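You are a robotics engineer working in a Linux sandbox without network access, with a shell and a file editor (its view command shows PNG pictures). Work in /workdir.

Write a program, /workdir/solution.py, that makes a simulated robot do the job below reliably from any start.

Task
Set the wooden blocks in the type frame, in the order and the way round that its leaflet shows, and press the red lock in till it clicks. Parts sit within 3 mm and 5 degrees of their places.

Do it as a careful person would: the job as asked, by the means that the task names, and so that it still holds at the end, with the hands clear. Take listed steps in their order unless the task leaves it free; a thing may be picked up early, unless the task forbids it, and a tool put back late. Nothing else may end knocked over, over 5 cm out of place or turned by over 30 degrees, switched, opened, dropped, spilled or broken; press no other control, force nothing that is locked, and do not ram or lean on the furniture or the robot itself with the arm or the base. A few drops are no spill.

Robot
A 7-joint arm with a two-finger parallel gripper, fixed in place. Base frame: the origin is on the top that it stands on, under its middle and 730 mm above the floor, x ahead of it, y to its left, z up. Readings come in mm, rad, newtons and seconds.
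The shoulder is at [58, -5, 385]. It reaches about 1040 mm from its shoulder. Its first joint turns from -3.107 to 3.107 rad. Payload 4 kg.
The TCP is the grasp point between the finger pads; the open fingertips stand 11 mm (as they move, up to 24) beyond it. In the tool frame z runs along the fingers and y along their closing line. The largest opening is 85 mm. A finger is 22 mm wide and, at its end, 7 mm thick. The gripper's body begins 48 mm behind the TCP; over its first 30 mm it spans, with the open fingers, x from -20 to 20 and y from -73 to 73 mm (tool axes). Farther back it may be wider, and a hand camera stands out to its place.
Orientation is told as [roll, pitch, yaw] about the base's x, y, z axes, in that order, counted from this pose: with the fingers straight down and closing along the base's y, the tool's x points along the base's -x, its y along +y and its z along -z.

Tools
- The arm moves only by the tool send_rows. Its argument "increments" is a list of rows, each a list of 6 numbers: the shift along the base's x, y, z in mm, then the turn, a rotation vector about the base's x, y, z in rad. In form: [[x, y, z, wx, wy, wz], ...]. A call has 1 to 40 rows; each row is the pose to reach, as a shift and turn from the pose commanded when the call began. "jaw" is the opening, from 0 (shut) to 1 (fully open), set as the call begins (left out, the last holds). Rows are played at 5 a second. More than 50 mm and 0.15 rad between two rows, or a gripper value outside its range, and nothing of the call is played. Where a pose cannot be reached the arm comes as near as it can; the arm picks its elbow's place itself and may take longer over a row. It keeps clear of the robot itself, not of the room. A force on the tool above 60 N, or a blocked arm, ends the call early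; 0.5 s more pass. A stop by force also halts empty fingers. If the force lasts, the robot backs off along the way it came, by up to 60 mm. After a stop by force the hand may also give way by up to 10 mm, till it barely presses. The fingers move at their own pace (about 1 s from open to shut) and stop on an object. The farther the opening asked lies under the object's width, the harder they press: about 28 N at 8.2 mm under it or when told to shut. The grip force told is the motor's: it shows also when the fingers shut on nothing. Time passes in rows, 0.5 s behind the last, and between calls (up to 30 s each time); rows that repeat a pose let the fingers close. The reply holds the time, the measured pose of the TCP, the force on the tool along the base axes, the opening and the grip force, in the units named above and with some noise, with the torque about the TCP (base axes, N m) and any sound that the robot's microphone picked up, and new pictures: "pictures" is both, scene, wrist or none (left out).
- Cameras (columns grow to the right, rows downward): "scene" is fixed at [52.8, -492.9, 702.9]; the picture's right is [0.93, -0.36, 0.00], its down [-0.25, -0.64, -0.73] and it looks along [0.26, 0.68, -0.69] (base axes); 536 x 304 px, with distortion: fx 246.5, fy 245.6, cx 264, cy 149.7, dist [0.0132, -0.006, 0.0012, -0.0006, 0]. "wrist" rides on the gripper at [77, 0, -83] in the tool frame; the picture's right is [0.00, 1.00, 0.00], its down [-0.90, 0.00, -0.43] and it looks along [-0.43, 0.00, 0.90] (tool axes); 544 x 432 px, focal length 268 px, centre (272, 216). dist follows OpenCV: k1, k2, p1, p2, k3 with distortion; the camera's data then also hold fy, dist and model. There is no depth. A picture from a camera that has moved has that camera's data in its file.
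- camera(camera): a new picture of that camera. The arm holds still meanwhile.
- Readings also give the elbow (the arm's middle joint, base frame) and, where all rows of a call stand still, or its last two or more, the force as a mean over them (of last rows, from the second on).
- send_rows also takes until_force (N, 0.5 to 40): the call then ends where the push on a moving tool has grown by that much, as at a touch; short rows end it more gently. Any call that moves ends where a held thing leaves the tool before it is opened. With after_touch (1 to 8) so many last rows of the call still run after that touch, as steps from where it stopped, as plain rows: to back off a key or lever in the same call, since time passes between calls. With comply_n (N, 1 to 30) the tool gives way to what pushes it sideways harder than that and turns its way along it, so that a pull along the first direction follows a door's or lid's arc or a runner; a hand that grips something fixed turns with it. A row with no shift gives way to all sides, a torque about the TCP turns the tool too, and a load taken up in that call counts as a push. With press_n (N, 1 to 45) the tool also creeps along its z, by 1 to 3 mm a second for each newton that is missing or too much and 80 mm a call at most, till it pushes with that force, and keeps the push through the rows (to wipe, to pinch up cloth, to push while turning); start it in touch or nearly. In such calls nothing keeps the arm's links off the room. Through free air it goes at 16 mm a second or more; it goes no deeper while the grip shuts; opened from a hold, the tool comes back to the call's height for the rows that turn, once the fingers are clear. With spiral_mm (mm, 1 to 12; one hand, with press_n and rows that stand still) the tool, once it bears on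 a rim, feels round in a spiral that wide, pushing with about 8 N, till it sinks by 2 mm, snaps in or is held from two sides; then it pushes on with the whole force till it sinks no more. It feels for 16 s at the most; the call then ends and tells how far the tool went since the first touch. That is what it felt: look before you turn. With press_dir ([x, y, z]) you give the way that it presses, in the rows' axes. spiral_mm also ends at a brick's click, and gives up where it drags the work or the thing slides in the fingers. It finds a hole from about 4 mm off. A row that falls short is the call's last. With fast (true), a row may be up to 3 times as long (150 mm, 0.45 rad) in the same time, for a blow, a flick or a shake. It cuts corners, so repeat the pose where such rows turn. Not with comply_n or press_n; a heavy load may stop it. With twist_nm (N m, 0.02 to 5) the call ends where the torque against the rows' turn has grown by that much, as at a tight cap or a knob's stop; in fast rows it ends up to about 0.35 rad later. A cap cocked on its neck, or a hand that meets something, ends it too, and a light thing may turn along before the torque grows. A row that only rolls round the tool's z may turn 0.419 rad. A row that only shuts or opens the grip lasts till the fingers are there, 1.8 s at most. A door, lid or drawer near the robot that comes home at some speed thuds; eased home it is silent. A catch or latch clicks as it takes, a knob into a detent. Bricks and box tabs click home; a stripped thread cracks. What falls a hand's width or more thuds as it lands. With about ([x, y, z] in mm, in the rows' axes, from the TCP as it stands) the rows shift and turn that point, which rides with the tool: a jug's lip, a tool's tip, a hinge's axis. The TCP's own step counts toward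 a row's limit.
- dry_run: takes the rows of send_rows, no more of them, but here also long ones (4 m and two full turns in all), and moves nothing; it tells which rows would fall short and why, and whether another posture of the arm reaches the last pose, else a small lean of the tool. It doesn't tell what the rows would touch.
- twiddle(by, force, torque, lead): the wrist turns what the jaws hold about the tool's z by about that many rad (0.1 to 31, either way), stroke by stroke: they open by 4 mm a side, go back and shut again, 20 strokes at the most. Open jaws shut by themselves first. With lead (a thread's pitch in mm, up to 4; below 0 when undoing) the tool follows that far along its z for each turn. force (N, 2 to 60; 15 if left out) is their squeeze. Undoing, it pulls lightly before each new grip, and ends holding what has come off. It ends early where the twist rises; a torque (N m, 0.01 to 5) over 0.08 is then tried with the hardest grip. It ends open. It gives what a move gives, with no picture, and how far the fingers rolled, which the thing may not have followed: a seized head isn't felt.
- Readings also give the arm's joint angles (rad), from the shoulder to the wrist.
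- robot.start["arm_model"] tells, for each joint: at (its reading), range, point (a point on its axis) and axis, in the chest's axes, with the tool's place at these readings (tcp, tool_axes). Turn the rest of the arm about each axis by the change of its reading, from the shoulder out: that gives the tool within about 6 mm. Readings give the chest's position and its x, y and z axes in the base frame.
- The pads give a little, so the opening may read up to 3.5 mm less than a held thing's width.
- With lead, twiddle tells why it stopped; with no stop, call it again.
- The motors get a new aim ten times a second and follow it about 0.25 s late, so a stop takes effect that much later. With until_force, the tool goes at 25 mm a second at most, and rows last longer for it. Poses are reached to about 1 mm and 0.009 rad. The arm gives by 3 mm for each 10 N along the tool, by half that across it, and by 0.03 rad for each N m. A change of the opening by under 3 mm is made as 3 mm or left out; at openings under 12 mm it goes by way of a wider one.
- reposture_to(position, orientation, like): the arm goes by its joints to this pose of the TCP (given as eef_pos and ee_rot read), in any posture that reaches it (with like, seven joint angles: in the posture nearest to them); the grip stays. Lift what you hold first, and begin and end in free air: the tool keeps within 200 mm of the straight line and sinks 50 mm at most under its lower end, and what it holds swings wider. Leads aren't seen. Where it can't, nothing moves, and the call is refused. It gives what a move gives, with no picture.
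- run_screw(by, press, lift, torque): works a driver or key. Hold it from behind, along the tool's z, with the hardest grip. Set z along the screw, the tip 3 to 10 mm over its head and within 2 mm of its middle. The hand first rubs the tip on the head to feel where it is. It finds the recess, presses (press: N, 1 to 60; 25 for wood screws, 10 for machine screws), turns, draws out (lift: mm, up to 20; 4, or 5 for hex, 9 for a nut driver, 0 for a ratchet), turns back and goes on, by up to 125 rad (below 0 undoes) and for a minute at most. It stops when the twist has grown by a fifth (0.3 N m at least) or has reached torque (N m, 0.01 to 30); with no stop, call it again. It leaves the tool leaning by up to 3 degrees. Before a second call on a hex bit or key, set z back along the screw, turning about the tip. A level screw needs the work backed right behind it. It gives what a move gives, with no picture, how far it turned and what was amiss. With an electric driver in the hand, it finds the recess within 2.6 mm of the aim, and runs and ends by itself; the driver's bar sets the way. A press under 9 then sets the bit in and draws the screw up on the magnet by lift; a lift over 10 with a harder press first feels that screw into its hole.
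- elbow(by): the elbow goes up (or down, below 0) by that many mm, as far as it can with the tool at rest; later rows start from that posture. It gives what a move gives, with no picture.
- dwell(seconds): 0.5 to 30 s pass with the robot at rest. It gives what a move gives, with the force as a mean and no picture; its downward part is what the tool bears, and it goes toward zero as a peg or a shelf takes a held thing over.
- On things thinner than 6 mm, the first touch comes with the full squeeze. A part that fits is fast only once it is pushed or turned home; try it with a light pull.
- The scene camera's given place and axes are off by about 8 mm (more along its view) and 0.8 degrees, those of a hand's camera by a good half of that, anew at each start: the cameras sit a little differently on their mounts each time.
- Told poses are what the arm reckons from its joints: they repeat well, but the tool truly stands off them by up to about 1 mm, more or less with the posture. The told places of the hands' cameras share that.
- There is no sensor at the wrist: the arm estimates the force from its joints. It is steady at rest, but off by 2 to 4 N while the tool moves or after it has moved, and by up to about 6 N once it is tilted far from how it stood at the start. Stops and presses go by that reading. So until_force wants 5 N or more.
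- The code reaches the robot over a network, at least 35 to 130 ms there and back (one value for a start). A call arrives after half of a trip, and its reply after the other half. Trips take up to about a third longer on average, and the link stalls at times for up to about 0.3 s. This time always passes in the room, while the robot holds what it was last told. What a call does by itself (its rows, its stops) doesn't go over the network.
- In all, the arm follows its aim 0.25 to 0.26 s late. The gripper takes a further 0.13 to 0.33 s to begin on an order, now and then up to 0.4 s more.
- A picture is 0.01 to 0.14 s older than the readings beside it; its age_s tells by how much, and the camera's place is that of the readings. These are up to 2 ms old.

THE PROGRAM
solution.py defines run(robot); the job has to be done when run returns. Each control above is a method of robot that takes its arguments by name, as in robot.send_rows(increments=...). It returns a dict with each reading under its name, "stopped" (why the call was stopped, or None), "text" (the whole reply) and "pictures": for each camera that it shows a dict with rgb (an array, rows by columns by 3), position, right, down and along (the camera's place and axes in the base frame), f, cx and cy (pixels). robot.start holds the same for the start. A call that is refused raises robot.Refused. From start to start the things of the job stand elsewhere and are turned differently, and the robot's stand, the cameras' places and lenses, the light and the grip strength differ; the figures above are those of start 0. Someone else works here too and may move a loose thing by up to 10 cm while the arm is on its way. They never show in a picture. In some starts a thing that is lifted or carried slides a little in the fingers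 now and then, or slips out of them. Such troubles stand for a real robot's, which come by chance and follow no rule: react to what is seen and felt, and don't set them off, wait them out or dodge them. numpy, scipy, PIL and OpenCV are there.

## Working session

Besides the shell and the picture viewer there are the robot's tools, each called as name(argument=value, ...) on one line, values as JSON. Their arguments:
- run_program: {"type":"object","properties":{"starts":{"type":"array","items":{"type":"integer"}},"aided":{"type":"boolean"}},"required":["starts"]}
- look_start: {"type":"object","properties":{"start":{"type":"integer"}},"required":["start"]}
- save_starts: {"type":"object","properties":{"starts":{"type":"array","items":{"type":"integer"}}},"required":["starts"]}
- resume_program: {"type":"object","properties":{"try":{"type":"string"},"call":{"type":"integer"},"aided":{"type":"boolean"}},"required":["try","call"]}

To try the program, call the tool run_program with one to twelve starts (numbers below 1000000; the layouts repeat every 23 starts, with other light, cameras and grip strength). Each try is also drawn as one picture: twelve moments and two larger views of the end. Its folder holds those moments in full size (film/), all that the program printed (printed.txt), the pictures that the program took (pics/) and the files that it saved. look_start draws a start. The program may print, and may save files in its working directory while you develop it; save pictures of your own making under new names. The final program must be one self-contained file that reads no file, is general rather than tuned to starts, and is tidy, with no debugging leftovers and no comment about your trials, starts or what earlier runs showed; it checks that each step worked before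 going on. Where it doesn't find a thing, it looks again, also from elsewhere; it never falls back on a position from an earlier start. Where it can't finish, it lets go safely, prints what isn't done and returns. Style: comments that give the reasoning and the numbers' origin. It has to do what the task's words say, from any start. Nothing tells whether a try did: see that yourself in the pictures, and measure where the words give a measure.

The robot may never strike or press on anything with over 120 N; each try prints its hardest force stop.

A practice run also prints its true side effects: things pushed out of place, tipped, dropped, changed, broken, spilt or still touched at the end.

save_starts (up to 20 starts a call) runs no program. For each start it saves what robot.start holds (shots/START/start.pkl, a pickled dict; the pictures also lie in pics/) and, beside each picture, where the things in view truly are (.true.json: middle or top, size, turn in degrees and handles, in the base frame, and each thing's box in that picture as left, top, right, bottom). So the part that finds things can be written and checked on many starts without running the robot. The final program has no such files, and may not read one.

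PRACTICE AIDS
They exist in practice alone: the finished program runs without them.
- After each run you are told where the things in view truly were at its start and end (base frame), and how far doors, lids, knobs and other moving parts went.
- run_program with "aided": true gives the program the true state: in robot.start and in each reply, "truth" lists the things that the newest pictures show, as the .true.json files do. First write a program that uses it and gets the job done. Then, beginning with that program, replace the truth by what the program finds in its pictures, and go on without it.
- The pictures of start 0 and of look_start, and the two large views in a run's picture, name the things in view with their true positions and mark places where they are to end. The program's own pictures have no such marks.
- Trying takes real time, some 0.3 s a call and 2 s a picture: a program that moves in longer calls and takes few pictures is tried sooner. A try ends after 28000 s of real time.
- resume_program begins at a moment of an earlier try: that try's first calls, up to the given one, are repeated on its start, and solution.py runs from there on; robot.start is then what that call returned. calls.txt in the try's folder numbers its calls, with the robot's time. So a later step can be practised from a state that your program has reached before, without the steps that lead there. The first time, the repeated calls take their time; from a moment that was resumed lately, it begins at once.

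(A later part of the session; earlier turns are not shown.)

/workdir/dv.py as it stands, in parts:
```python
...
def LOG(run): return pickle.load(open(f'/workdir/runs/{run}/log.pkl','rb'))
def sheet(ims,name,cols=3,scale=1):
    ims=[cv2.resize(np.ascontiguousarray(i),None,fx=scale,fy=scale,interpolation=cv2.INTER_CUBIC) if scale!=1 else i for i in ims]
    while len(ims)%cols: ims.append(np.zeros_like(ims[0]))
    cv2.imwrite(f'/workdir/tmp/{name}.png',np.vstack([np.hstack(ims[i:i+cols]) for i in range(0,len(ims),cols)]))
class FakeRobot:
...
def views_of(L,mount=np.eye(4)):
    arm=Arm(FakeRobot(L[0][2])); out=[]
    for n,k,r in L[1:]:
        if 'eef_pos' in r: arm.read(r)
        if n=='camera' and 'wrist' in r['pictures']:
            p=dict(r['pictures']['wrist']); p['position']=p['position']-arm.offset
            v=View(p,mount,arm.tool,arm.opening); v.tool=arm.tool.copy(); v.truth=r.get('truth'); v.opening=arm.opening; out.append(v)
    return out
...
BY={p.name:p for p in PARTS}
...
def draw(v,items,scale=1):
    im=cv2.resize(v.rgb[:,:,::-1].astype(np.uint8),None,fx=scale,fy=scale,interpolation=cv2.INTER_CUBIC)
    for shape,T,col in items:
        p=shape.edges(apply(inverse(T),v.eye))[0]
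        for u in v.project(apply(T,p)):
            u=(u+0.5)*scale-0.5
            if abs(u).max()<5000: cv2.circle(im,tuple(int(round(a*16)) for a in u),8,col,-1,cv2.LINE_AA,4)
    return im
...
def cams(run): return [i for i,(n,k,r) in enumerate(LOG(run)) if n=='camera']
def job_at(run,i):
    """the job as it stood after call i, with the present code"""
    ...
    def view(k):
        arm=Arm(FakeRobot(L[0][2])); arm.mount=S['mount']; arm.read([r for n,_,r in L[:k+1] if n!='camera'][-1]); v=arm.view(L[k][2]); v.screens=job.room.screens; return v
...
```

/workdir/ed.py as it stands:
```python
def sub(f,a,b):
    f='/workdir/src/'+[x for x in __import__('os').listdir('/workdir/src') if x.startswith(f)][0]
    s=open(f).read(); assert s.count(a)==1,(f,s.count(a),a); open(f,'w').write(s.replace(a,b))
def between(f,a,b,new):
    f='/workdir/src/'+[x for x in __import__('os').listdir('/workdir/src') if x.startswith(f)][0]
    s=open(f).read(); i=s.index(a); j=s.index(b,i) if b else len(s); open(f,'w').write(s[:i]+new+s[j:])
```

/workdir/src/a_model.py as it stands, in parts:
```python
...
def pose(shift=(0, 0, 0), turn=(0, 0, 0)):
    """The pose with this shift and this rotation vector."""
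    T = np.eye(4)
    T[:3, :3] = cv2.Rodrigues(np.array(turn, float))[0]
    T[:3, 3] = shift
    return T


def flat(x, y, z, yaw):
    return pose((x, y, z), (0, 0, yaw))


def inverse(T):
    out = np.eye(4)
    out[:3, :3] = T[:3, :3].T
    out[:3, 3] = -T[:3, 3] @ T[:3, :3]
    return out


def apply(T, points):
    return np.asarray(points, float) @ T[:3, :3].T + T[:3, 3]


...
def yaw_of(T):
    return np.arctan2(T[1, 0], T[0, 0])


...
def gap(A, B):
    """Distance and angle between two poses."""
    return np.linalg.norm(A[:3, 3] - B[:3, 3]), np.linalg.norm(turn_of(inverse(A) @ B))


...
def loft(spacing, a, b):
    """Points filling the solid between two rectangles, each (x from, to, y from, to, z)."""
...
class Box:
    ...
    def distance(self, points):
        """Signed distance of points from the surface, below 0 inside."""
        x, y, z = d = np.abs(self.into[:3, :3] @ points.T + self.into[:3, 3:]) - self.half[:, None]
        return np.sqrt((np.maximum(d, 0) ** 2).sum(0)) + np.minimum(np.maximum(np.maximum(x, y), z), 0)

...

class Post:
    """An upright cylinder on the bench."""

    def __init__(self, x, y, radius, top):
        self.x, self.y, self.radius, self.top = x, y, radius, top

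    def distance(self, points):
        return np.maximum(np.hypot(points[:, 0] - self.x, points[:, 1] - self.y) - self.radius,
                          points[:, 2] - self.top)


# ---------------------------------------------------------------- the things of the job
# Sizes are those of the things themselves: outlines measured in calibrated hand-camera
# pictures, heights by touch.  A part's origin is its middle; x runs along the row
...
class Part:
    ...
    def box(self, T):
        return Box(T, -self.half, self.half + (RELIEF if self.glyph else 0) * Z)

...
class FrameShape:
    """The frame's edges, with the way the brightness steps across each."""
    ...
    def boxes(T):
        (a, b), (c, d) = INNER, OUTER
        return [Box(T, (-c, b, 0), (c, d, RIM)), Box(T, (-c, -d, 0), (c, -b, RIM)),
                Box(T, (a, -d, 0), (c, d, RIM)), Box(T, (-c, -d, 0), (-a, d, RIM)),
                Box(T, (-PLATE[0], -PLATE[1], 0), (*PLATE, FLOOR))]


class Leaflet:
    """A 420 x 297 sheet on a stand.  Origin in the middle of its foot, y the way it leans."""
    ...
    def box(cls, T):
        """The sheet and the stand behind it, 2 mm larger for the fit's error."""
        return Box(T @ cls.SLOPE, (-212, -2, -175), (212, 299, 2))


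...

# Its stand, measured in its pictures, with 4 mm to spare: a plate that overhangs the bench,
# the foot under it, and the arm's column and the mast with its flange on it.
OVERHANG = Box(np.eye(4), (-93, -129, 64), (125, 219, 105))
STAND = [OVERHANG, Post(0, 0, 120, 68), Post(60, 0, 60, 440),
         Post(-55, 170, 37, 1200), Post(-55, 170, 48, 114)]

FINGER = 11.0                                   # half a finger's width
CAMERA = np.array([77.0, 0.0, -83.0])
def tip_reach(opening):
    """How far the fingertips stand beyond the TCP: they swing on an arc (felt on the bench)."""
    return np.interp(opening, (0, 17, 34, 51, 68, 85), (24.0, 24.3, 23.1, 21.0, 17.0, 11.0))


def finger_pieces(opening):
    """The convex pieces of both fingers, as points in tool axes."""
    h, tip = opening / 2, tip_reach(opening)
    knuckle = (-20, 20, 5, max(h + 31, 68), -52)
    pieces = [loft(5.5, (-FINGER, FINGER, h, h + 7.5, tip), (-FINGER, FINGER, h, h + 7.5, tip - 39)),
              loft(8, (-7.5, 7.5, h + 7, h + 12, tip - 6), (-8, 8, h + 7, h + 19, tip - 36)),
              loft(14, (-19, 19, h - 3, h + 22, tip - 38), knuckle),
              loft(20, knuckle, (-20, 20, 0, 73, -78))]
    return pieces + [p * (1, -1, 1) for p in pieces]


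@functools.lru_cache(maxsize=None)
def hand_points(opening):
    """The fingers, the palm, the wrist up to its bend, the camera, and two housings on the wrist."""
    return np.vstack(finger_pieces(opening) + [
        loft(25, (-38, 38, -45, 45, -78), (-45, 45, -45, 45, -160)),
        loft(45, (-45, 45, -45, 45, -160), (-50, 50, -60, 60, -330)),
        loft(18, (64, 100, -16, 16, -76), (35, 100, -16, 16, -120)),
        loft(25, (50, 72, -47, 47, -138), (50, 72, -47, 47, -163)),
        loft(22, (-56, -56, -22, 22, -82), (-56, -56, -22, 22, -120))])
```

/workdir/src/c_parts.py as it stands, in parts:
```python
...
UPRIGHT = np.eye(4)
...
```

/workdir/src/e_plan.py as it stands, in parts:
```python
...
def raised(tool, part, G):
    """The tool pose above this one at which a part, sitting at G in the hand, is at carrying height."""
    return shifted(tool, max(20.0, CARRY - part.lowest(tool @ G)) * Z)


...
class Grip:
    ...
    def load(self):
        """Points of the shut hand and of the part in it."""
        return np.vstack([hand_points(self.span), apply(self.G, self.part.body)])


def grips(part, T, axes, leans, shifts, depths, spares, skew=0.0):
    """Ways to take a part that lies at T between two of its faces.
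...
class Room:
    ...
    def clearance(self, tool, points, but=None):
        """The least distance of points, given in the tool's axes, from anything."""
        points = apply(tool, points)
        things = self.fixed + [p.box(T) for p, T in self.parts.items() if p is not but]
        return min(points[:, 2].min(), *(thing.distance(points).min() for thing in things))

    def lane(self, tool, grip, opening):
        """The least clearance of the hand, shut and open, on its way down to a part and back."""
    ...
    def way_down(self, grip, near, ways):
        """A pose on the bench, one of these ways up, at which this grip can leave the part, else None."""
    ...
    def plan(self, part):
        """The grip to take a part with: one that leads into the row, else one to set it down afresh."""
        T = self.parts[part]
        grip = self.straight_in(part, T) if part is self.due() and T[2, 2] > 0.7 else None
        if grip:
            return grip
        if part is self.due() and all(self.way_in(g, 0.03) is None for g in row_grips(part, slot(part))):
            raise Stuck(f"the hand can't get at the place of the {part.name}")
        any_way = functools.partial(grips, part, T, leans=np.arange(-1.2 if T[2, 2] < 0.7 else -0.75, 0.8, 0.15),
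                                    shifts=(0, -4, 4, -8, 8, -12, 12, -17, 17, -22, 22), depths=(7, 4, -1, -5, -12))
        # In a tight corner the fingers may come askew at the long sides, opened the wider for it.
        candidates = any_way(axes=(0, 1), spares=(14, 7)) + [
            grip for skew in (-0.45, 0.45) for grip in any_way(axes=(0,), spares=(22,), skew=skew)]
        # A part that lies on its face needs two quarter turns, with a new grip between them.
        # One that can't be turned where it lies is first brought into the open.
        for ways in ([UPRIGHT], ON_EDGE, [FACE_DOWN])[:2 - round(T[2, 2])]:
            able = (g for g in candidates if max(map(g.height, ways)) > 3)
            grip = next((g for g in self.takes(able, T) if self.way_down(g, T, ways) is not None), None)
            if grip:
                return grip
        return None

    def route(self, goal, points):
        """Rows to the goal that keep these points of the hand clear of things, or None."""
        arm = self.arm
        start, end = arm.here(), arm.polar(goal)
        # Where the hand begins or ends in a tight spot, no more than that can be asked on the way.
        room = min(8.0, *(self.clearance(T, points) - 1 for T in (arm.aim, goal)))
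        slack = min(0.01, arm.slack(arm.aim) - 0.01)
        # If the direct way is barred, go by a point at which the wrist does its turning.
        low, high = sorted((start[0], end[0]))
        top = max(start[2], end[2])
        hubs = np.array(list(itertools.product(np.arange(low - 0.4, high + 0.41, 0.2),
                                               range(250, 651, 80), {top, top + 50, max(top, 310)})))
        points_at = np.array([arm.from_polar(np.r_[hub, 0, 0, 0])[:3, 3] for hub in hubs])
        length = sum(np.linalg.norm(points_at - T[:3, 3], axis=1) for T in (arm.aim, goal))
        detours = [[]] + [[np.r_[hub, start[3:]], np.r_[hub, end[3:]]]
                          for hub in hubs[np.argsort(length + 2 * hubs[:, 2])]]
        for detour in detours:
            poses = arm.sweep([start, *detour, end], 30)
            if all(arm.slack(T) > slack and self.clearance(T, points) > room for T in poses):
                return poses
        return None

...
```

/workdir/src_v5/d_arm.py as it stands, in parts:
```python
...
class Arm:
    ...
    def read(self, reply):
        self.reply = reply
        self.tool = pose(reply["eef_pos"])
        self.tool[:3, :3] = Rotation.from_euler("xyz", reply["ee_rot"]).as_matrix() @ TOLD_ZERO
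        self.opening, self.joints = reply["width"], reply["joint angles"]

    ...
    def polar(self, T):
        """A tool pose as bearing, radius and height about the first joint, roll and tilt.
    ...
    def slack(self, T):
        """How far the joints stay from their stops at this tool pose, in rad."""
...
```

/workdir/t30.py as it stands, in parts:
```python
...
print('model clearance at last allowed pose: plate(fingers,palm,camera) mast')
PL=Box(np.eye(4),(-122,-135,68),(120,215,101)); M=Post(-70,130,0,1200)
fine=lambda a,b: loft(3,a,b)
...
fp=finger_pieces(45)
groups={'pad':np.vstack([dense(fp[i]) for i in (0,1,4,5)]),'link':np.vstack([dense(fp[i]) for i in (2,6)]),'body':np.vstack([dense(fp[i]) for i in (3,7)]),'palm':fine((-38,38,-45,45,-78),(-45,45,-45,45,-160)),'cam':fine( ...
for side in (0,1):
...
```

```bash
cd /workdir && export OMP_NUM_THREADS=1; python3 rep.py 032_start19 | head -70; grep -E "^(stock|fit_all)" runs/032_start19/notes.txt
```

```text
== 032_start19
9 calibrate 17 0.98 [-0.78 2.89 7.78] [-6.12 -3.07 0.48]
   #11 elbow t=45 [323.9, 337.7, 290.4] [108.0, 178.0, 763.0] ['out of reach, approached as far as the arm can: row 1']
19 calibrate 16 0.98 [-0.44 3.25 7.47] [-6.2 -4.21 3.22]
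19 calibrate 19 0.91 [-0.31 3.11 7.54] [-6.45 -4.57 3.76]
28 calibrate 34 0.93 [-0.8 2.85 8.72] [-6.48 -2.88 0.25]
28 TAKE drop axis 1 cost 0.3 <true [366 445  12] y-26 t0>
45  FOUND T <true [ 41 343  12] y22 t0>
45 TAKE T axis 1 cost 0.3 <true [ 41 343  12] y22 t0>
60 TAKE N axis 1 cost 1.6 <true [276 130  12] y140 t0>
   #81 elbow t=185 [-53.5, 366.9, 169.6] [52.0, 225.8, 740.2] ['out of reach, approached as far as the arm can: row 1']
   #84 elbow t=189 [-4.5, 370.8, 169.7] [60.9, 216.9, 746.1] ['out of reach, approached as far as the arm can: row 1']
90 EXAMINE [-101.25 181.48 10.5 ] 2 I 0.61 [-102.87 178.5 10.54] [-0.02 0.02 1. ] -0.64 <true [-103  178   12] y41 t0>
104 EXAMINE [-102.87 178.5 10.5 ] 2 I 0.64 [-102.6 178.44 10.46] [-0.01 0. 1. ] -0.18 <true [-103  178   12] y41 t0>
117 EXAMINE [-102.6 178.44 10.5 ] 2 I 0.64 [-102.5 178.31 10.15] [ 0.03 -0. 1. ] -0.69 <true [-103  178   12] y41 t0>
131 EXAMINE [-102.5 178.31 10.5 ] 2 I 0.67 [-102.6 178.3 10.68] [-0.01 -0. 1. ] 0.07 <true [-103  178   12] y41 t0>
144 EXAMINE [-102.6 178.3 10.5] 2 I 0.68 [-102.63 178.52 10.68] [0.01 0. 1. ] 0.14 <true [-103  178   12] y41 t0>
stock 7 0.68 0.0 0.0
stock 6 0.67 1.0 0.0
fit_all [121.85 244.39] 44.77 ['T', 'I']
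fit_all [123.02 243.92] 45.04 ['T', 'I']
```

```bash
cd /workdir && export OMP_NUM_THREADS=1; cat > t37.py <<'EOF'
from dv import *
run=sys.argv[1]; j=job_at(run,int(sys.argv[2])); room=j.room; arm=j.arm
c=np.radians(52); true=flat(-162+67*np.sin(c),401-67*np.cos(c),0,c); D=inverse(true)@room.leaflet
print('leaflet off',D[:2,3],np.degrees(yaw_of(D)))
part=BY['I']; T=room.parts.get(part); print(T[:3,3],np.degrees(yaw_of(T)))
G=[g for s in (.45,-.45) for g in grips(part,T,axes=(0,),leans=np.arange(-0.75,0.8,0.15),shifts=(-17,17,-22,22),depths=(7,4,-1),spares=(22,),skew=s)]
R=sorted(((room.lane(T@inverse(g.loose),g,g.opening),i) for i,g in enumerate(G)),reverse=True)
for cl,i in R[:3]:
    g=G[i]; tool=T@inverse(g.loose); pts=apply(tool,hand_points(g.opening))
    print('lane %.1f'%cl,[int(s.distance(pts).min()) for s in room.fixed])
EOF
python3 t37.py 032_start19 90
```

```text
leaflet off [  0.83 -23.67] -0.2976398259482338Traceback (most recent call last):
  File "/workdir/t37.py", line 5, in <module>
    part=BY['I']; T=room.parts.get(part); print(T[:3,3],np.degrees(yaw_of(T)))
                                                ~^^^^^^
TypeError: 'NoneType' object is not subscriptable
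```

```bash
cd /workdir && export OMP_NUM_THREADS=1; cat > t38.py <<'EOF'
from dv import *
run='032_start19'; j=job_at(run,91); c=np.radians(52); true=flat(-162+67*np.sin(c),401-67*np.cos(c),0,c)
cs=[c for c in cams(run) if c>75 and c<91 or 11<c<20]; ims=[]
for k in cs[:6]:
    v=j.view(k); ims.append(draw(v,[(Leaflet,j.room.leaflet,(0,0,255)),(Leaflet,true,(0,200,0))]))
sheet(ims,'a',3); print(cs)
EOF
python3 t38.py
```

```text
[13, 16, 19, 77, 79, 83, 90]
```

View /workdir/tmp/a.png

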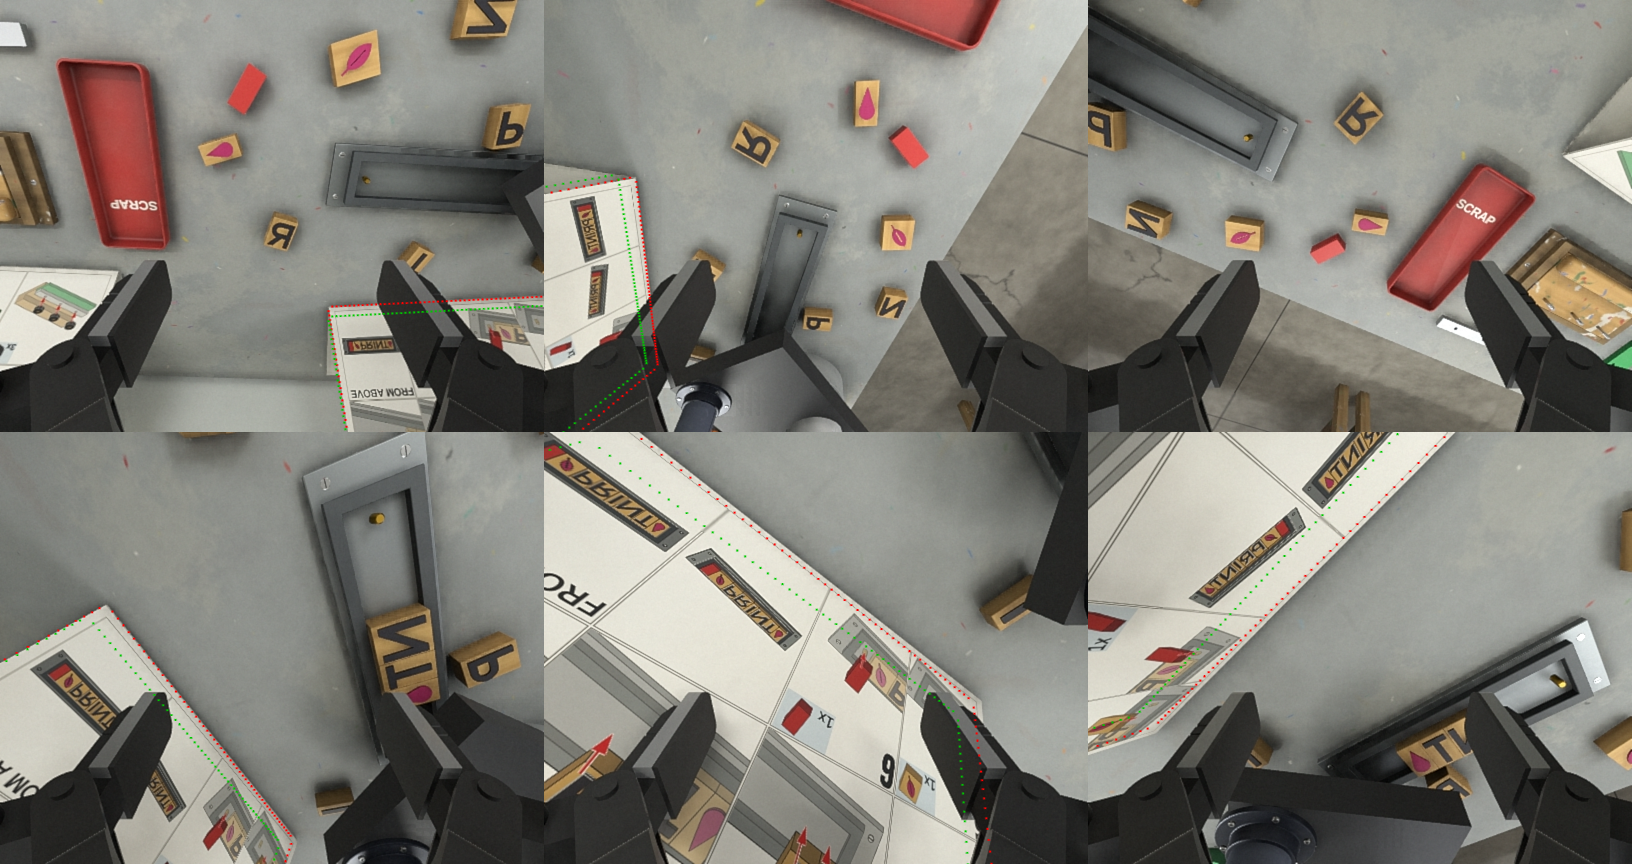

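```bash
cd /workdir && export OMP_NUM_THREADS=1; sed -i 's/flat(-162+67\*np.sin(c),401-67\*np.cos(c),0,c)/flat(-162+90.7*np.sin(c),401-90.7*np.cos(c),0,c)/' t34.py; cat > t35.py <<'EOF'
from t34 import *
part=BY['I']; T=room.parts[part]=flat(-102.7,178.3,10.5,np.radians(41))
best={}
for skew in np.arange(-0.9,0.91,0.15):
  for g in grips(part,T,axes=(0,1),leans=np.arange(-1.2,1.21,0.1),shifts=(0,-5,5,-10,10,-17,17,-22,22),depths=(7,3,-2),spares=(14,),skew=skew):
        tool=T@inverse(g.loose); az=round(np.degrees(np.arctan2(-tool[1,2],-tool[0,2])))%360
        if not 20<az<230 or tool[2,2]<-0.999: continue
        op=g.opening+8*(g.axis==0 and abs(skew)>.2)
        cl=room.clearance(tool,hand_points(op),part); k=(g.axis,az,round(skew,2),'top' if tool[2,0]>0 else 'under')
        if cl>best.get(k,(-99,))[0]: best[k]=(cl,g,tool,op)
for k,(cl,g,tool,op) in sorted(best.items()):
    if cl<-7: continue
    pts=apply(tool,hand_points(op))
    print(*k,'clr %.1f'%cl,'lean %.2f'%np.arccos(-tool[2,2]),'roll %.2f slack %.2f'%(arm.polar(tool)[3],arm.slack(tool)),'G',g.G[:3,3].round(),'stand',[int(s.distance(pts).min()) for s in STAND],'leaflet %.0f bench %.0f self %.1f'%(Leaflet.box(room.leaflet).distance(pts).min(),pts[:,2].min(),part.box(T).distance(pts).min()))
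EOF
time python3 t35.py
```

```text
0 131 0.0 under clr -6.7 lean 0.30 roll -0.02 slack 0.37 G [-12.  -0.  33.] stand [-6, 74, 173, -6, -6] leaflet -6 bench 14 self 7.0
0 140 -0.15 under clr -6.1 lean 0.30 roll 0.13 slack 0.36 G [-12.  -0.  33.] stand [-4, 72, 171, -3, -2] leaflet -6 bench 14 self 4.9
0 148 -0.3 under clr -5.0 lean 0.20 roll 0.27 slack 0.27 G [-20.   0.  27.] stand [0, 65, 163, -4, 3] leaflet -3 bench 10 self 6.5
0 157 -0.45 under clr -5.0 lean 0.30 roll 0.42 slack 0.33 G [-7. -0. 27.] stand [0, 62, 159, -5, -2] leaflet -2 bench 9 self 3.4
0 165 -0.6 under clr -2.3 lean 0.30 roll 0.57 slack 0.33 G [-12.  -0.  33.] stand [6, 61, 165, 0, 3] leaflet -2 bench 14 self 0.2
0 174 -0.75 under clr -0.4 lean 0.30 roll 0.72 slack 0.31 G [-13.  -0.  29.] stand [12, 53, 159, 0, 0] leaflet 1 bench 9 self -3.2
0 183 -0.9 top clr -4.0 lean 0.70 roll -2.29 slack 0.64 G [ 5.  0. 34.] stand [24, 64, 168, 2, -3] leaflet -2 bench 9 self -3.6
0 183 -0.9 under clr -0.5 lean 0.30 roll 0.87 slack 0.30 G [-18.   0.  30.] stand [15, 51, 155, 0, 0] leaflet 5 bench 9 self -6.7
1 169 0.9 under clr 0.3 lean 0.40 roll 0.59 slack 0.37 G [-5. -0. 25.] stand [7, 44, 150, 3, 0] leaflet 1 bench 11 self 1.2
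1 178 0.75 top clr -2.2 lean 0.70 roll -2.41 slack 0.62 G [-0.  0. 27.] stand [21, 44, 146, -2, 4] leaflet 0 bench 10 self 0.4
1 178 0.75 under clr 3.3 lean 0.40 roll 0.74 slack 0.34 G [-5. -0. 25.] stand [12, 38, 144, 3, 5] leaflet 8 bench 11 self 0.4
1 187 0.6 top clr -1.9 lean 0.70 roll -2.26 slack 0.57 G [-0.  0. 27.] stand [17, 40, 143, -1, 0] leaflet 17 bench 10 self 0.6
1 187 0.6 under clr 0.6 lean 0.50 roll 0.89 slack 0.40 G [-4. -0. 26.] stand [11, 34, 141, 11, 0] leaflet 18 bench 11 self 0.8
1 195 0.45 under clr -4.6 lean 0.50 roll 1.03 slack 0.36 G [-4. -0. 26.] stand [5, 26, 134, 6, -4] leaflet 32 bench 11 self 1.3
real	0m19.276s
user	0m19.179s
sys	0m0.060s
```

```bash
cd /workdir && export OMP_NUM_THREADS=1; sed -i 's/if not 20<az<230/if not 20<az<120/; s/if cl<-7: continue/if cl<-14: continue/; s/leans=np.arange(-1.2,1.21,0.1)/leans=np.arange(-1.3,1.31,0.05)/; s/shifts=(0,-5,5,-10,10,-17,17,-22,22)/shifts=(0,-4,4,-8,8,-12,12,-17,17,-22,22)/; s/depths=(7,3,-2)/depths=(7,4,1,-2)/' t35.py; sed -i "s/'stand',\[int/'at',hand_points(op)[np.min([s.distance(pts) for s in room.fixed],0).argmin()].round(),'stand',[int/" t35.py; time python3 t35.py
```

```text
0 88 0.75 top clr -13.8 lean 0.75 roll 2.39 slack 0.67 G [ 6. -0. 39.] at [  8. -32.  16.] stand [-4, 81, 174, -2, -13] leaflet -13 bench 11 self -1.0
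0 88 0.75 under clr -13.9 lean 0.70 roll -0.75 slack 0.65 G [-10.   0.  36.] at [-19.  42. -16.] stand [-6, 81, 174, -2, -13] leaflet -11 bench 8 self -1.1
0 97 0.6 top clr -12.0 lean 0.60 roll 2.54 slack 0.59 G [12. -0. 35.] at [ 11. -28.  22.] stand [-5, 83, 168, -1, -12] leaflet 4 bench 8 self -0.1
0 97 0.6 under clr -12.5 lean 0.55 roll -0.61 slack 0.57 G [-13.   0.  35.] at [-19.  42. -16.] stand [-8, 84, 176, -1, -12] leaflet -11 bench 8 self -0.1
0 105 0.45 top clr -10.7 lean 0.50 roll 2.68 slack 0.54 G [15. -0. 34.] at [ 11. -28.  22.] stand [-6, 75, 156, 0, -10] leaflet 17 bench 8 self 3.3
0 105 0.45 under clr -11.3 lean 0.45 roll -0.46 slack 0.51 G [-14.  -0.  35.] at [100. -16. -76.] stand [-7, 88, 179, 0, -10] leaflet -11 bench 11 self 3.2
0 114 0.3 top clr -8.3 lean 0.35 roll 2.83 slack 0.42 G [18.  0. 31.] at [ 11. -28.  22.] stand [-7, 64, 138, -6, -8] leaflet 26 bench 8 self 6.3
0 114 0.3 under clr -8.7 lean 0.35 roll -0.32 slack 0.42 G [-15.   0.  36.] at [-11.  28.  22.] stand [-7, 85, 178, 0, -8] leaflet -8 bench 14 self 6.2
real	0m57.744s
user	0m57.485s
sys	0m0.142s
```

```bash
cd /workdir && export OMP_NUM_THREADS=1; python3 - <<'EOF'
from ed import *
between('a','class Post:','# ---------------------------------------------------------------- the things','''class Post:
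    """An upright cylinder."""

    def __init__(self, x, y, radius, bottom, top):
        self.x, self.y, self.radius, self.bottom, self.top = x, y, radius, bottom, top

    def distance(self, points):
        x, y, z = points.T
        return np.maximum(np.hypot(x - self.x, y - self.y) - self.radius,
                          np.maximum(self.bottom - z, z - self.top))


''')
sub('a',"""STAND = [OVERHANG, Post(0, 0, 120, 68), Post(60, 0, 60, 440),
         Post(-55, 170, 37, 1200), Post(-55, 170, 48, 114)]""","""STAND = [OVERHANG, Post(0, 0, 120, -10, 80), Post(60, 0, 60, 80, 440),
         Post(-55, 170, 37, 80, 1200), Post(-55, 170, 48, 80, 114)]""")
EOF
sed -i 's/if not 20<az<120/if not 20<az<160/; s/if cl<-14: continue/if cl<-6: continue/' t35.py; python3 t35.py
```

```text
0 97 0.6 top clr -5.6 lean 0.65 roll 2.54 slack 0.62 G [ 9. -0. 38.] at [ -49.   56. -288.] stand [-5, 77, 173, 6, 0] leaflet -6 bench 11 self 1.2
0 105 0.45 top clr -3.8 lean 0.55 roll 2.68 slack 0.57 G [13. -0. 35.] at [ 20. -34. -40.] stand [-3, 70, 162, 0, 4] leaflet 4 bench 8 self 3.1
0 114 0.3 top clr -4.6 lean 0.55 roll 2.83 slack 0.57 G [13. -0. 35.] at [100. -16. -76.] stand [-2, 70, 162, -4, 11] leaflet -4 bench 8 self 6.1
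0 140 -0.15 under clr -5.3 lean 0.25 roll 0.13 slack 0.33 G [-18.   0.  34.] at [100. -16. -76.] stand [-2, 71, 171, -3, 9] leaflet -5 bench 14 self 4.9
0 148 -0.3 under clr -4.1 lean 0.35 roll 0.27 slack 0.38 G [-2.  0. 31.] at [-19.  38. -28.] stand [-4, 66, 164, -3, 4] leaflet -3 bench 14 self 6.2
0 157 -0.45 under clr -2.5 lean 0.35 roll 0.42 slack 0.36 G [-2.  0. 31.] at [100.  16. -76.] stand [0, 64, 162, -1, 6] leaflet -2 bench 14 self 3.2
1 58 -0.3 top clr -3.6 lean 1.25 roll 1.90 slack 0.74 G [-8.  0. 18.] at [ 20. -73. -78.] stand [-3, 46, 137, 7, 6] leaflet 23 bench -4 self 2.9
1 67 -0.45 top clr -1.0 lean 1.20 roll 2.09 slack 0.72 G [-2.  0. 25.] at [ -50.   60. -330.] stand [0, 50, 139, 13, 11] leaflet -0 bench -1 self -1.0
1 75 -0.6 top clr -5.2 lean 1.00 roll 2.20 slack 0.83 G [-4.  0. 20.] at [ 20. -43. -52.] stand [-5, 51, 141, -3, 5] leaflet -4 bench 5 self 1.5
```

```bash
cd /workdir && export OMP_NUM_THREADS=1; cat > t35.py <<'EOF'
from t34 import *
part=BY['I']; T=room.parts[part]=flat(-102.7,178.3,10.5,np.radians(41))
best={}; pb=part.box(T)
room.fixed=[room.fixed[i] for i in (0,1,3,4)]+FrameShape.boxes(room.frame)[::4]+[Leaflet.box(room.leaflet)]; room.parts={BY['T']:flat(500,500,10,0)}
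for skew in np.arange(-0.6,0.61,0.15):
  for g in grips(part,T,axes=(0,1),leans=np.arange(-1.3,1.31,0.05),shifts=(0,-4,4,-8,8,-12,12,-17,17,-22,22),depths=(7,4,1,-2),spares=(14,),skew=skew):
      t0=T@inverse(g.loose); az=round(np.degrees(np.arctan2(-t0[1,2],-t0[0,2])))%360
      if not 20<az<160 or t0[2,2]<-0.999: continue
      for op in (85,) if g.axis else (55,):
        free=(op-g.span/np.cos(skew))/2-11*abs(np.tan(skew))-3
        side=np.sign(t0[:3,1]@(-1,0,0)) if az<100 else np.sign(t0[:3,1]@(-1,-1,0))
        tool=t0@pose(side*free*Y)
        cl=room.clearance(tool,hand_points(op),part); k=(g.axis,az,round(skew,2),'top' if tool[2,0]>0 else 'under')
        if cl>best.get(k,(-99,))[0]: best[k]=(cl,g,tool,op,free)
for k,(cl,g,tool,op,free) in sorted(best.items()):
    if cl<-4: continue
    pts=apply(tool,hand_points(op))
    print(*k,'off %.0f clr %.1f'%(free,cl),'lean %.2f'%np.arccos(-tool[2,2]),'roll %.2f'%(arm.polar(tool)[3]),'G',g.G[:3,3].round(),'at',hand_points(op)[np.min([s.distance(pts) for s in room.fixed],0).argmin()].round(),'stand',[int(s.distance(pts).min()) for s in STAND],'leaflet %.0f bench %.0f self %.1f'%(Leaflet.box(room.leaflet).distance(pts).min(),pts[:,2].min(),pb.distance(pts).min()))
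EOF
python3 t35.py
```

```text
0 105 0.45 top off 9 clr -2.1 lean 0.55 roll 2.65 G [15. -0. 32.] at [ 20. -49. -41.] stand [-2, 68, 166, 9, 5] leaflet -2 bench 7 self 2.0
0 114 0.3 top off 11 clr -1.1 lean 0.50 roll 2.79 G [16. -0. 31.] at [ 19. -43. -29.] stand [-1, 64, 159, 5, 8] leaflet 4 bench 7 self 2.4
0 122 0.15 top off 13 clr 0.8 lean 0.50 roll 2.93 G [15. -0. 34.] at [100. -16. -76.] stand [1, 67, 159, 0, 11] leaflet 2 bench 10 self 2.8
0 131 0.0 top off 15 clr -3.6 lean 0.50 roll 3.06 G [15. -0. 34.] at [100. -16. -76.] stand [5, 67, 159, -3, 15] leaflet 4 bench 10 self 3.0
0 157 -0.45 under off 9 clr -2.0 lean 0.35 roll 0.39 G [-2.  0. 31.] at [-56.  22. -82.] stand [-1, 58, 159, -2, 6] leaflet -0 bench 16 self 3.2
1 50 -0.15 top off 13 clr -3.6 lean 1.25 roll 1.78 G [-5.  0. 26.] at [ 20. -73. -78.] stand [-3, 51, 138, 15, 11] leaflet 19 bench -4 self 8.4
1 58 -0.3 top off 10 clr -2.2 lean 1.20 roll 1.93 G [-2.  0. 25.] at [ 20. -73. -78.] stand [-2, 52, 139, 14, 11] leaflet 14 bench -1 self 13.3
1 67 -0.45 top off 6 clr -3.1 lean 1.15 roll 2.02 G [-7. -0. 14.] at [ 20. -56. -65.] stand [-3, 48, 138, 7, 6] leaflet 1 bench 5 self 11.2
```

```bash
cd /workdir && export OMP_NUM_THREADS=1; sed -i 's/PL=Box(np.eye(4),(-122,-135,68),(120,215,101)); M=Post(-70,130,0,1200)/PL=Box(np.eye(4),(-89,-125,69),(121,215,101)); M=Post(-55,170,0,0,1200)/; s/fine((55,100,-48,48,-72),(40,100,-48,48,-115))/fine((64,100,-16,16,-76),(35,100,-16,16,-120)),"box":fine((-56,-38,-22,22,-82),(-56,-38,-22,22,-120))/' t30.py; python3 t30.py | tail -23 | cut -c1-130
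```

```text
0 70 35 25 6.0 {'pad': 21, 'link': -5, 'body': -3, 'palm': 12, 'cam': 92, 'box': 21} mast axis 137 coarse -3
0 85 35 10 6.0 {'pad': 21, 'link': -3, 'body': 2, 'palm': 12, 'cam': 89, 'box': 17} mast axis 137 coarse -2
0 100 35 5 3.0 {'pad': 21, 'link': 0, 'body': 7, 'palm': 14, 'cam': 90, 'box': 18} mast axis 145 coarse 2
0 115 35 -5 4.0 {'pad': 21, 'link': 0, 'body': 4, 'palm': 12, 'cam': 89, 'box': 19} mast axis 145 coarse -0
1 55 25 60 6.0 {'pad': 23, 'link': -7, 'body': -7, 'palm': 12, 'cam': 22, 'box': 72} mast axis 40 coarse -7
1 55 35 50 5.0 {'pad': 22, 'link': -5, 'body': -4, 'palm': 14, 'cam': 26, 'box': 74} mast axis 40 coarse -5
1 55 45 35 8.0 {'pad': 22, 'link': -7, 'body': -7, 'palm': 13, 'cam': 26, 'box': 71} mast axis 43 coarse -7
1 55 55 20 6.0 {'pad': 25, 'link': -1, 'body': -6, 'palm': 11, 'cam': 24, 'box': 69} mast axis 47 coarse -3
1 55 65 -5 6.0 {'pad': 29, 'link': 6, 'body': -4, 'palm': 3, 'cam': 14, 'box': 65} mast axis 46 coarse -4
1 70 25 35 7.0 {'pad': 21, 'link': -7, 'body': -6, 'palm': 10, 'cam': 22, 'box': 71} mast axis 42 coarse -6
1 70 35 25 6.0 {'pad': 21, 'link': -5, 'body': -3, 'palm': 12, 'cam': 25, 'box': 73} mast axis 42 coarse -3
1 70 45 15 3.0 {'pad': 22, 'link': -3, 'body': -1, 'palm': 13, 'cam': 24, 'box': 73} mast axis 44 coarse -1
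1 70 55 -5 6.0 {'pad': 25, 'link': -1, 'body': -5, 'palm': 8, 'cam': 19, 'box': 66} mast axis 45 coarse -2
1 85 25 20 5.0 {'pad': 21, 'link': -4, 'body': 0, 'palm': 10, 'cam': 23, 'box': 68} mast axis 41 coarse -3
1 85 35 10 4.0 {'pad': 21, 'link': -3, 'body': 1, 'palm': 12, 'cam': 25, 'box': 70} mast axis 41 coarse -2
1 85 45 0 3.0 {'pad': 22, 'link': -1, 'body': 4, 'palm': 13, 'cam': 24, 'box': 71} mast axis 43 coarse 0
1 100 25 10 8.0 {'pad': 21, 'link': -3, 'body': 0, 'palm': 9, 'cam': 23, 'box': 64} mast axis 36 coarse -3
1 100 35 0 6.0 {'pad': 21, 'link': -3, 'body': 2, 'palm': 11, 'cam': 26, 'box': 67} mast axis 36 coarse -2
1 100 45 -10 5.0 {'pad': 22, 'link': -1, 'body': 4, 'palm': 12, 'cam': 25, 'box': 67} mast axis 39 coarse 0
1 115 25 0 8.0 {'pad': 21, 'link': -4, 'body': -2, 'palm': 8, 'cam': 22, 'box': 63} mast axis 28 coarse -3
1 115 35 -10 6.0 {'pad': 21, 'link': -3, 'body': 0, 'palm': 10, 'cam': 25, 'box': 65} mast axis 28 coarse -2
1 130 25 10 4.0 {'pad': 23, 'link': 8, 'body': 15, 'palm': 17, 'cam': 23, 'box': 82} mast axis 19 coarse 11
1 130 35 -15 5.0 {'pad': 21, 'link': -1, 'body': 3, 'palm': 12, 'cam': 25, 'box': 69} mast axis 18 coarse -2
```

```bash
cd /workdir && export OMP_NUM_THREADS=1; python3 - <<'EOF'
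from ed import *
between('a','def finger_pieces','@functools.lru_cache','''def finger_pieces(opening):
    """The convex pieces of both fingers, as points in tool axes: pad, its back, inner and outer links."""
    h, tip = opening / 2, tip_reach(opening)
    knuckle = (-14, 14, 30, max(h + 31, 68), -52)
    pieces = [loft(5.5, (-FINGER, FINGER, h, h + 7.5, tip), (-FINGER, FINGER, h, h + 7.5, tip - 39)),
              loft(8, (-7.5, 7.5, h + 7, h + 12, tip - 6), (-8, 8, h + 7, h + 19, tip - 36)),
              loft(14, (-20, 20, h - 3, h + 15, tip - 38), (-20, 20, 0, 35, -78)),
              loft(14, (-14, 14, h + 10, h + 22, tip - 38), knuckle),
              loft(20, knuckle, (-14, 14, 30, 73, -78))]
    return pieces + [p * (1, -1, 1) for p in pieces]


''')
sub('a',"        loft(18, (64, 100, -16, 16, -76), (35, 100, -16, 16, -120)),\n","        loft(18, (64, 92, -14, 14, -78), (35, 105, -14, 14, -112)),\n")
EOF
cat > t39.py <<'EOF'
from dv import *
L=LOG('032_start19'); vs=views_of(L); ims=[]; seen=set()
for v in vs:
    k=round(v.opening/8)
    if k in seen: continue
    seen.add(k); im=(255*(v.rgb[:,:,::-1]/255)**0.6).astype(np.uint8).copy(); im[(v.open-cv2.erode(v.open,np.ones((3,3))))>0]=(0,0,255); ims.append(im[200:]); print(v.opening)
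sheet(ims,'a',3)
EOF
python3 t39.py; cat > t35.py <<'EOF'
from t34 import *
part=BY['I']; T=room.parts[part]=flat(-102.7,178.3,10.5,np.radians(41))
best={}; pb=part.box(T)
room.fixed=[room.fixed[i] for i in (0,1,3,4)]+FrameShape.boxes(room.frame)[::4]+[Leaflet.box(room.leaflet)]; room.parts={BY['T']:flat(500,500,10,0)}
for skew in np.arange(-0.6,0.61,0.15):
  for g in grips(part,T,axes=(0,1),leans=np.arange(-1.3,1.31,0.05),shifts=(0,-4,4,-8,8,-12,12,-17,17,-22,22),depths=(7,4,1,-2),spares=(22,),skew=skew):
        tool=T@inverse(g.loose); az=round(np.degrees(np.arctan2(-tool[1,2],-tool[0,2])))%360; op=g.opening
        if not 20<az<170 or tool[2,2]<-0.999 or g.axis==1 and g.G[2,3]>17: continue
        cl=room.clearance(tool,hand_points(op),part); k=(g.axis,az,round(skew,2),'top' if tool[2,0]>0 else 'under')
        if cl>best.get(k,(-99,))[0]: best[k]=(cl,g,tool,op)
for k,(cl,g,tool,op) in sorted(best.items()):
    if cl<-4: continue
    pts=apply(tool,hand_points(op))
    print(*k,'clr %.1f'%(cl),'lean %.2f'%np.arccos(-tool[2,2]),'roll %.2f'%(arm.polar(tool)[3]),'G',g.G[:3,3].round(),'at',hand_points(op)[np.min([s.distance(pts) for s in room.fixed],0).argmin()].round(),'stand',[int(s.distance(pts).min()) for s in STAND],'leaflet %.0f bench %.0f self %.1f'%(Leaflet.box(room.leaflet).distance(pts).min(),pts[:,2].min(),pb.distance(pts).min()))
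EOF
python3 t35.py
```

```text
85.1
64.4
50.2
59.1
0 105 0.45 top clr -3.5 lean 0.55 roll 2.68 G [13. -0. 35.] at [ 20. -35. -28.] stand [-3, 74, 170, 3, 7] leaflet 4 bench 8 self 3.1
0 114 0.3 top clr -2.4 lean 0.50 roll 2.83 G [16. -0. 31.] at [ 92. -14. -78.] stand [-2, 69, 164, -2, 9] leaflet 9 bench 5 self 6.0
0 140 -0.15 top clr -3.1 lean 0.55 roll -3.02 G [12.  0. 37.] at [ 92. -14. -78.] stand [4, 74, 171, -3, 20] leaflet -2 bench 11 self 8.7
0 140 -0.15 under clr -3.8 lean 0.25 roll 0.13 G [-19.   0.  31.] at [-56.  22. -82.] stand [-2, 72, 171, -3, 6] leaflet -4 bench 12 self 8.9
0 148 -0.3 under clr -2.4 lean 0.25 roll 0.27 G [-18.   0.  34.] at [ 105.   14. -112.] stand [1, 70, 168, 0, 9] leaflet -2 bench 15 self 6.4
0 157 -0.45 under clr -1.0 lean 0.25 roll 0.42 G [-18.   0.  34.] at [ 105.   14. -112.] stand [5, 69, 166, 0, 9] leaflet -1 bench 15 self 3.5
0 165 -0.6 under clr 0.7 lean 0.30 roll 0.57 G [-12.  -0.  33.] at [-56.   0. -82.] stand [5, 66, 165, 0, 8] leaflet 1 bench 14 self 0.2
1 58 -0.3 top clr -3.2 lean 1.30 roll 1.88 G [-15.   0.  13.] at [ 38. -45. -78.] stand [-2, 43, 134, 14, 7] leaflet 24 bench -3 self 9.3
1 67 -0.45 top clr -0.3 lean 1.20 roll 2.04 G [-12.   0.  17.] at [ 20. -17. -50.] stand [0, 46, 136, 13, 10] leaflet -0 bench 5 self 7.7
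```

View /workdir/tmp/a.png

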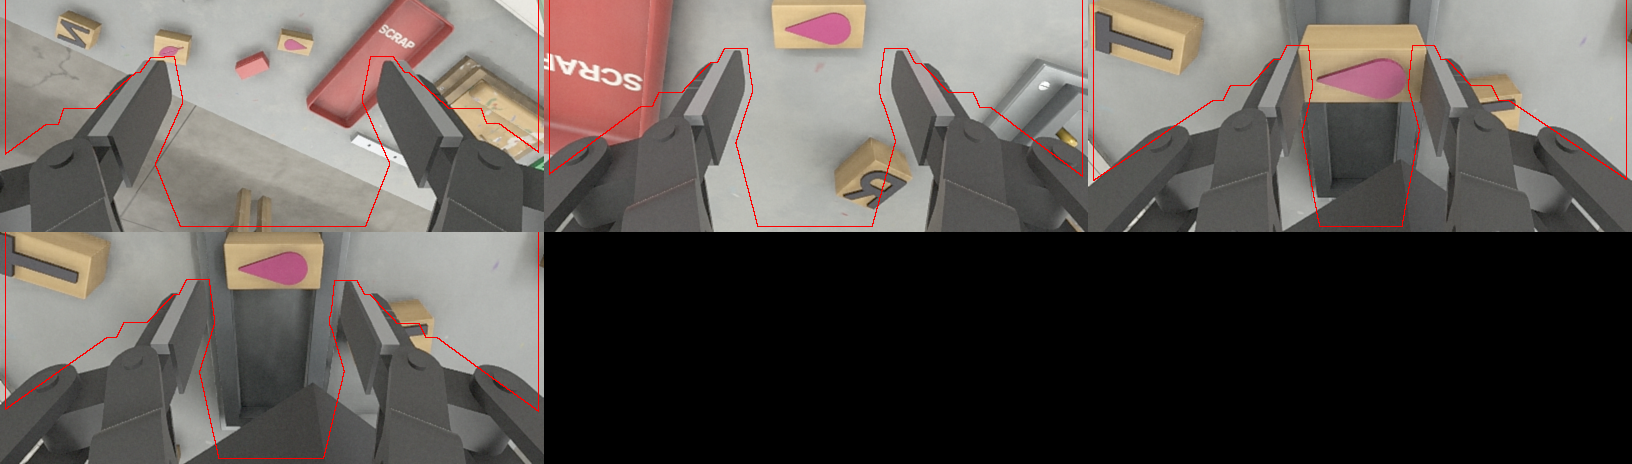

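```bash
cd /workdir && export OMP_NUM_THREADS=1; python3 - <<'EOF'
from ed import *
old=open('src_v5/a_model.py').read(); old=old[old.index('def finger_pieces'):old.index('@functools.lru_cache')]
between('a','def finger_pieces','@functools.lru_cache',old)
sub('a',"        loft(18, (64, 92, -14, 14, -78), (35, 105, -14, 14, -112)),\n","        apply(pose(CAMERA, -0.445 * Y), loft(14, (-14, 14, -14, 14, 0), (-14, 14, -14, 14, -28))),\n")
sub('a',"with 4 mm to spare","with 3 mm to spare")
sub('a',"(-93, -129, 64), (125, 219, 105)","(-92, -128, 66), (124, 218, 104)")
sub('a',"Post(-55, 170, 37, 80, 1200), Post(-55, 170, 48, 80, 114)","Post(-55, 170, 36, 80, 1200), Post(-55, 170, 47, 80, 113)")
sub('e',"for skew in (-0.45, 0.45) for grip in any_way(axes=(0,), spares=(22,), skew=skew)]","for skew in (-0.6, -0.3, 0.3, 0.6) for grip in any_way(axes=(0,), spares=(28,), skew=skew)]")
sub('e','''        # Where the hand begins or ends in a tight spot, no more than that can be asked on the way.
        room = min(8.0, *(self.clearance(T, points) - 1 for T in (arm.aim, goal)))
        slack = min(0.01, arm.slack(arm.aim) - 0.01)
''','''        ends = [(T, self.clearance(T, points) - 1) for T in (arm.aim, goal)]
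        slack = min(0.01, arm.slack(arm.aim) - 0.01)

        def free(T):
            """8 mm of room is asked, but less near an end of the way that lies in a tight spot."""
            room = min(8.0, *(there + gap(T, end)[0] / 25 for end, there in ends))
            return arm.slack(T) > slack and self.clearance(T, points) > room

''')
sub('e',"if all(arm.slack(T) > slack and self.clearance(T, points) > room for T in poses):","if all(map(free, poses)):")
EOF
cat > t37.py <<'EOF'
from dv import *
run=sys.argv[1]; j=job_at(run,int(sys.argv[2])); room=j.room; arm=j.arm
part=BY['I']; T=room.parts[part]=flat(-102.7,178.3,10.5,np.radians(41))
t=time.time(); g=room.plan(part); print('plan %.0fs'%(time.time()-t))
tool=T@inverse(g.loose); top=raised(tool,part,g.G); pts=apply(tool,hand_points(g.opening))
print('lane %.1f'%room.lane(tool,g,g.opening),'skew %.2f'%gap(g.G,g.loose)[1],'lean %.2f'%np.arccos(-tool[2,2]),g.G[:3,3],[int(s.distance(pts).min()) for s in room.fixed[:11]],'self %.1f'%part.box(T).distance(pts).min())
def show(P,pts): print(None if P is None else [(tuple(p[:3,3].astype(int).tolist()),int(room.clearance(p,pts))) for p in P])
t=time.time(); show(room.route(top,hand_points(g.opening)),hand_points(g.opening)); print('%.0fs'%(time.time()-t))
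del room.parts[part]; arm.aim=top; arm.joints=np.zeros(7)
place=room.way_down(g,top@g.G,[UPRIGHT]); print(place[:3,3],np.degrees(yaw_of(place)))
t=time.time(); show(room.route(raised(place@inverse(g.G),part,g.G),g.load()),g.load()); print('%.0fs'%(time.time()-t))
EOF
python3 t37.py 032_start19 90
```

```text
plan 7s
lane 1.7 skew 0.60 lean 0.30 [-12.16  -0.    32.51] [8, 61, 165, 1, 10, 100, 153, 312, 100, 85, 2] self 2.8
[((-261, 190, 163), 17), ((-249, 192, 157), 6), ((-238, 194, 150), 6), ((-226, 196, 144), 11), ((-215, 197, 137), 15), ((-203, 198, 131), 17), ((-192, 199, 124), 20), ((-181, 199, 118), 24), ((-170, 199, 112), 29), ((-159, 198, 105), 29), ((-149, 197, 99), 21), ((-138, 196, 92), 14), ((-128, 194, 86), 9), ((-117, 192, 79), 1)]
0s
[-60.84 257.93  10.5 ] -44.95716492190979
None
0s
```

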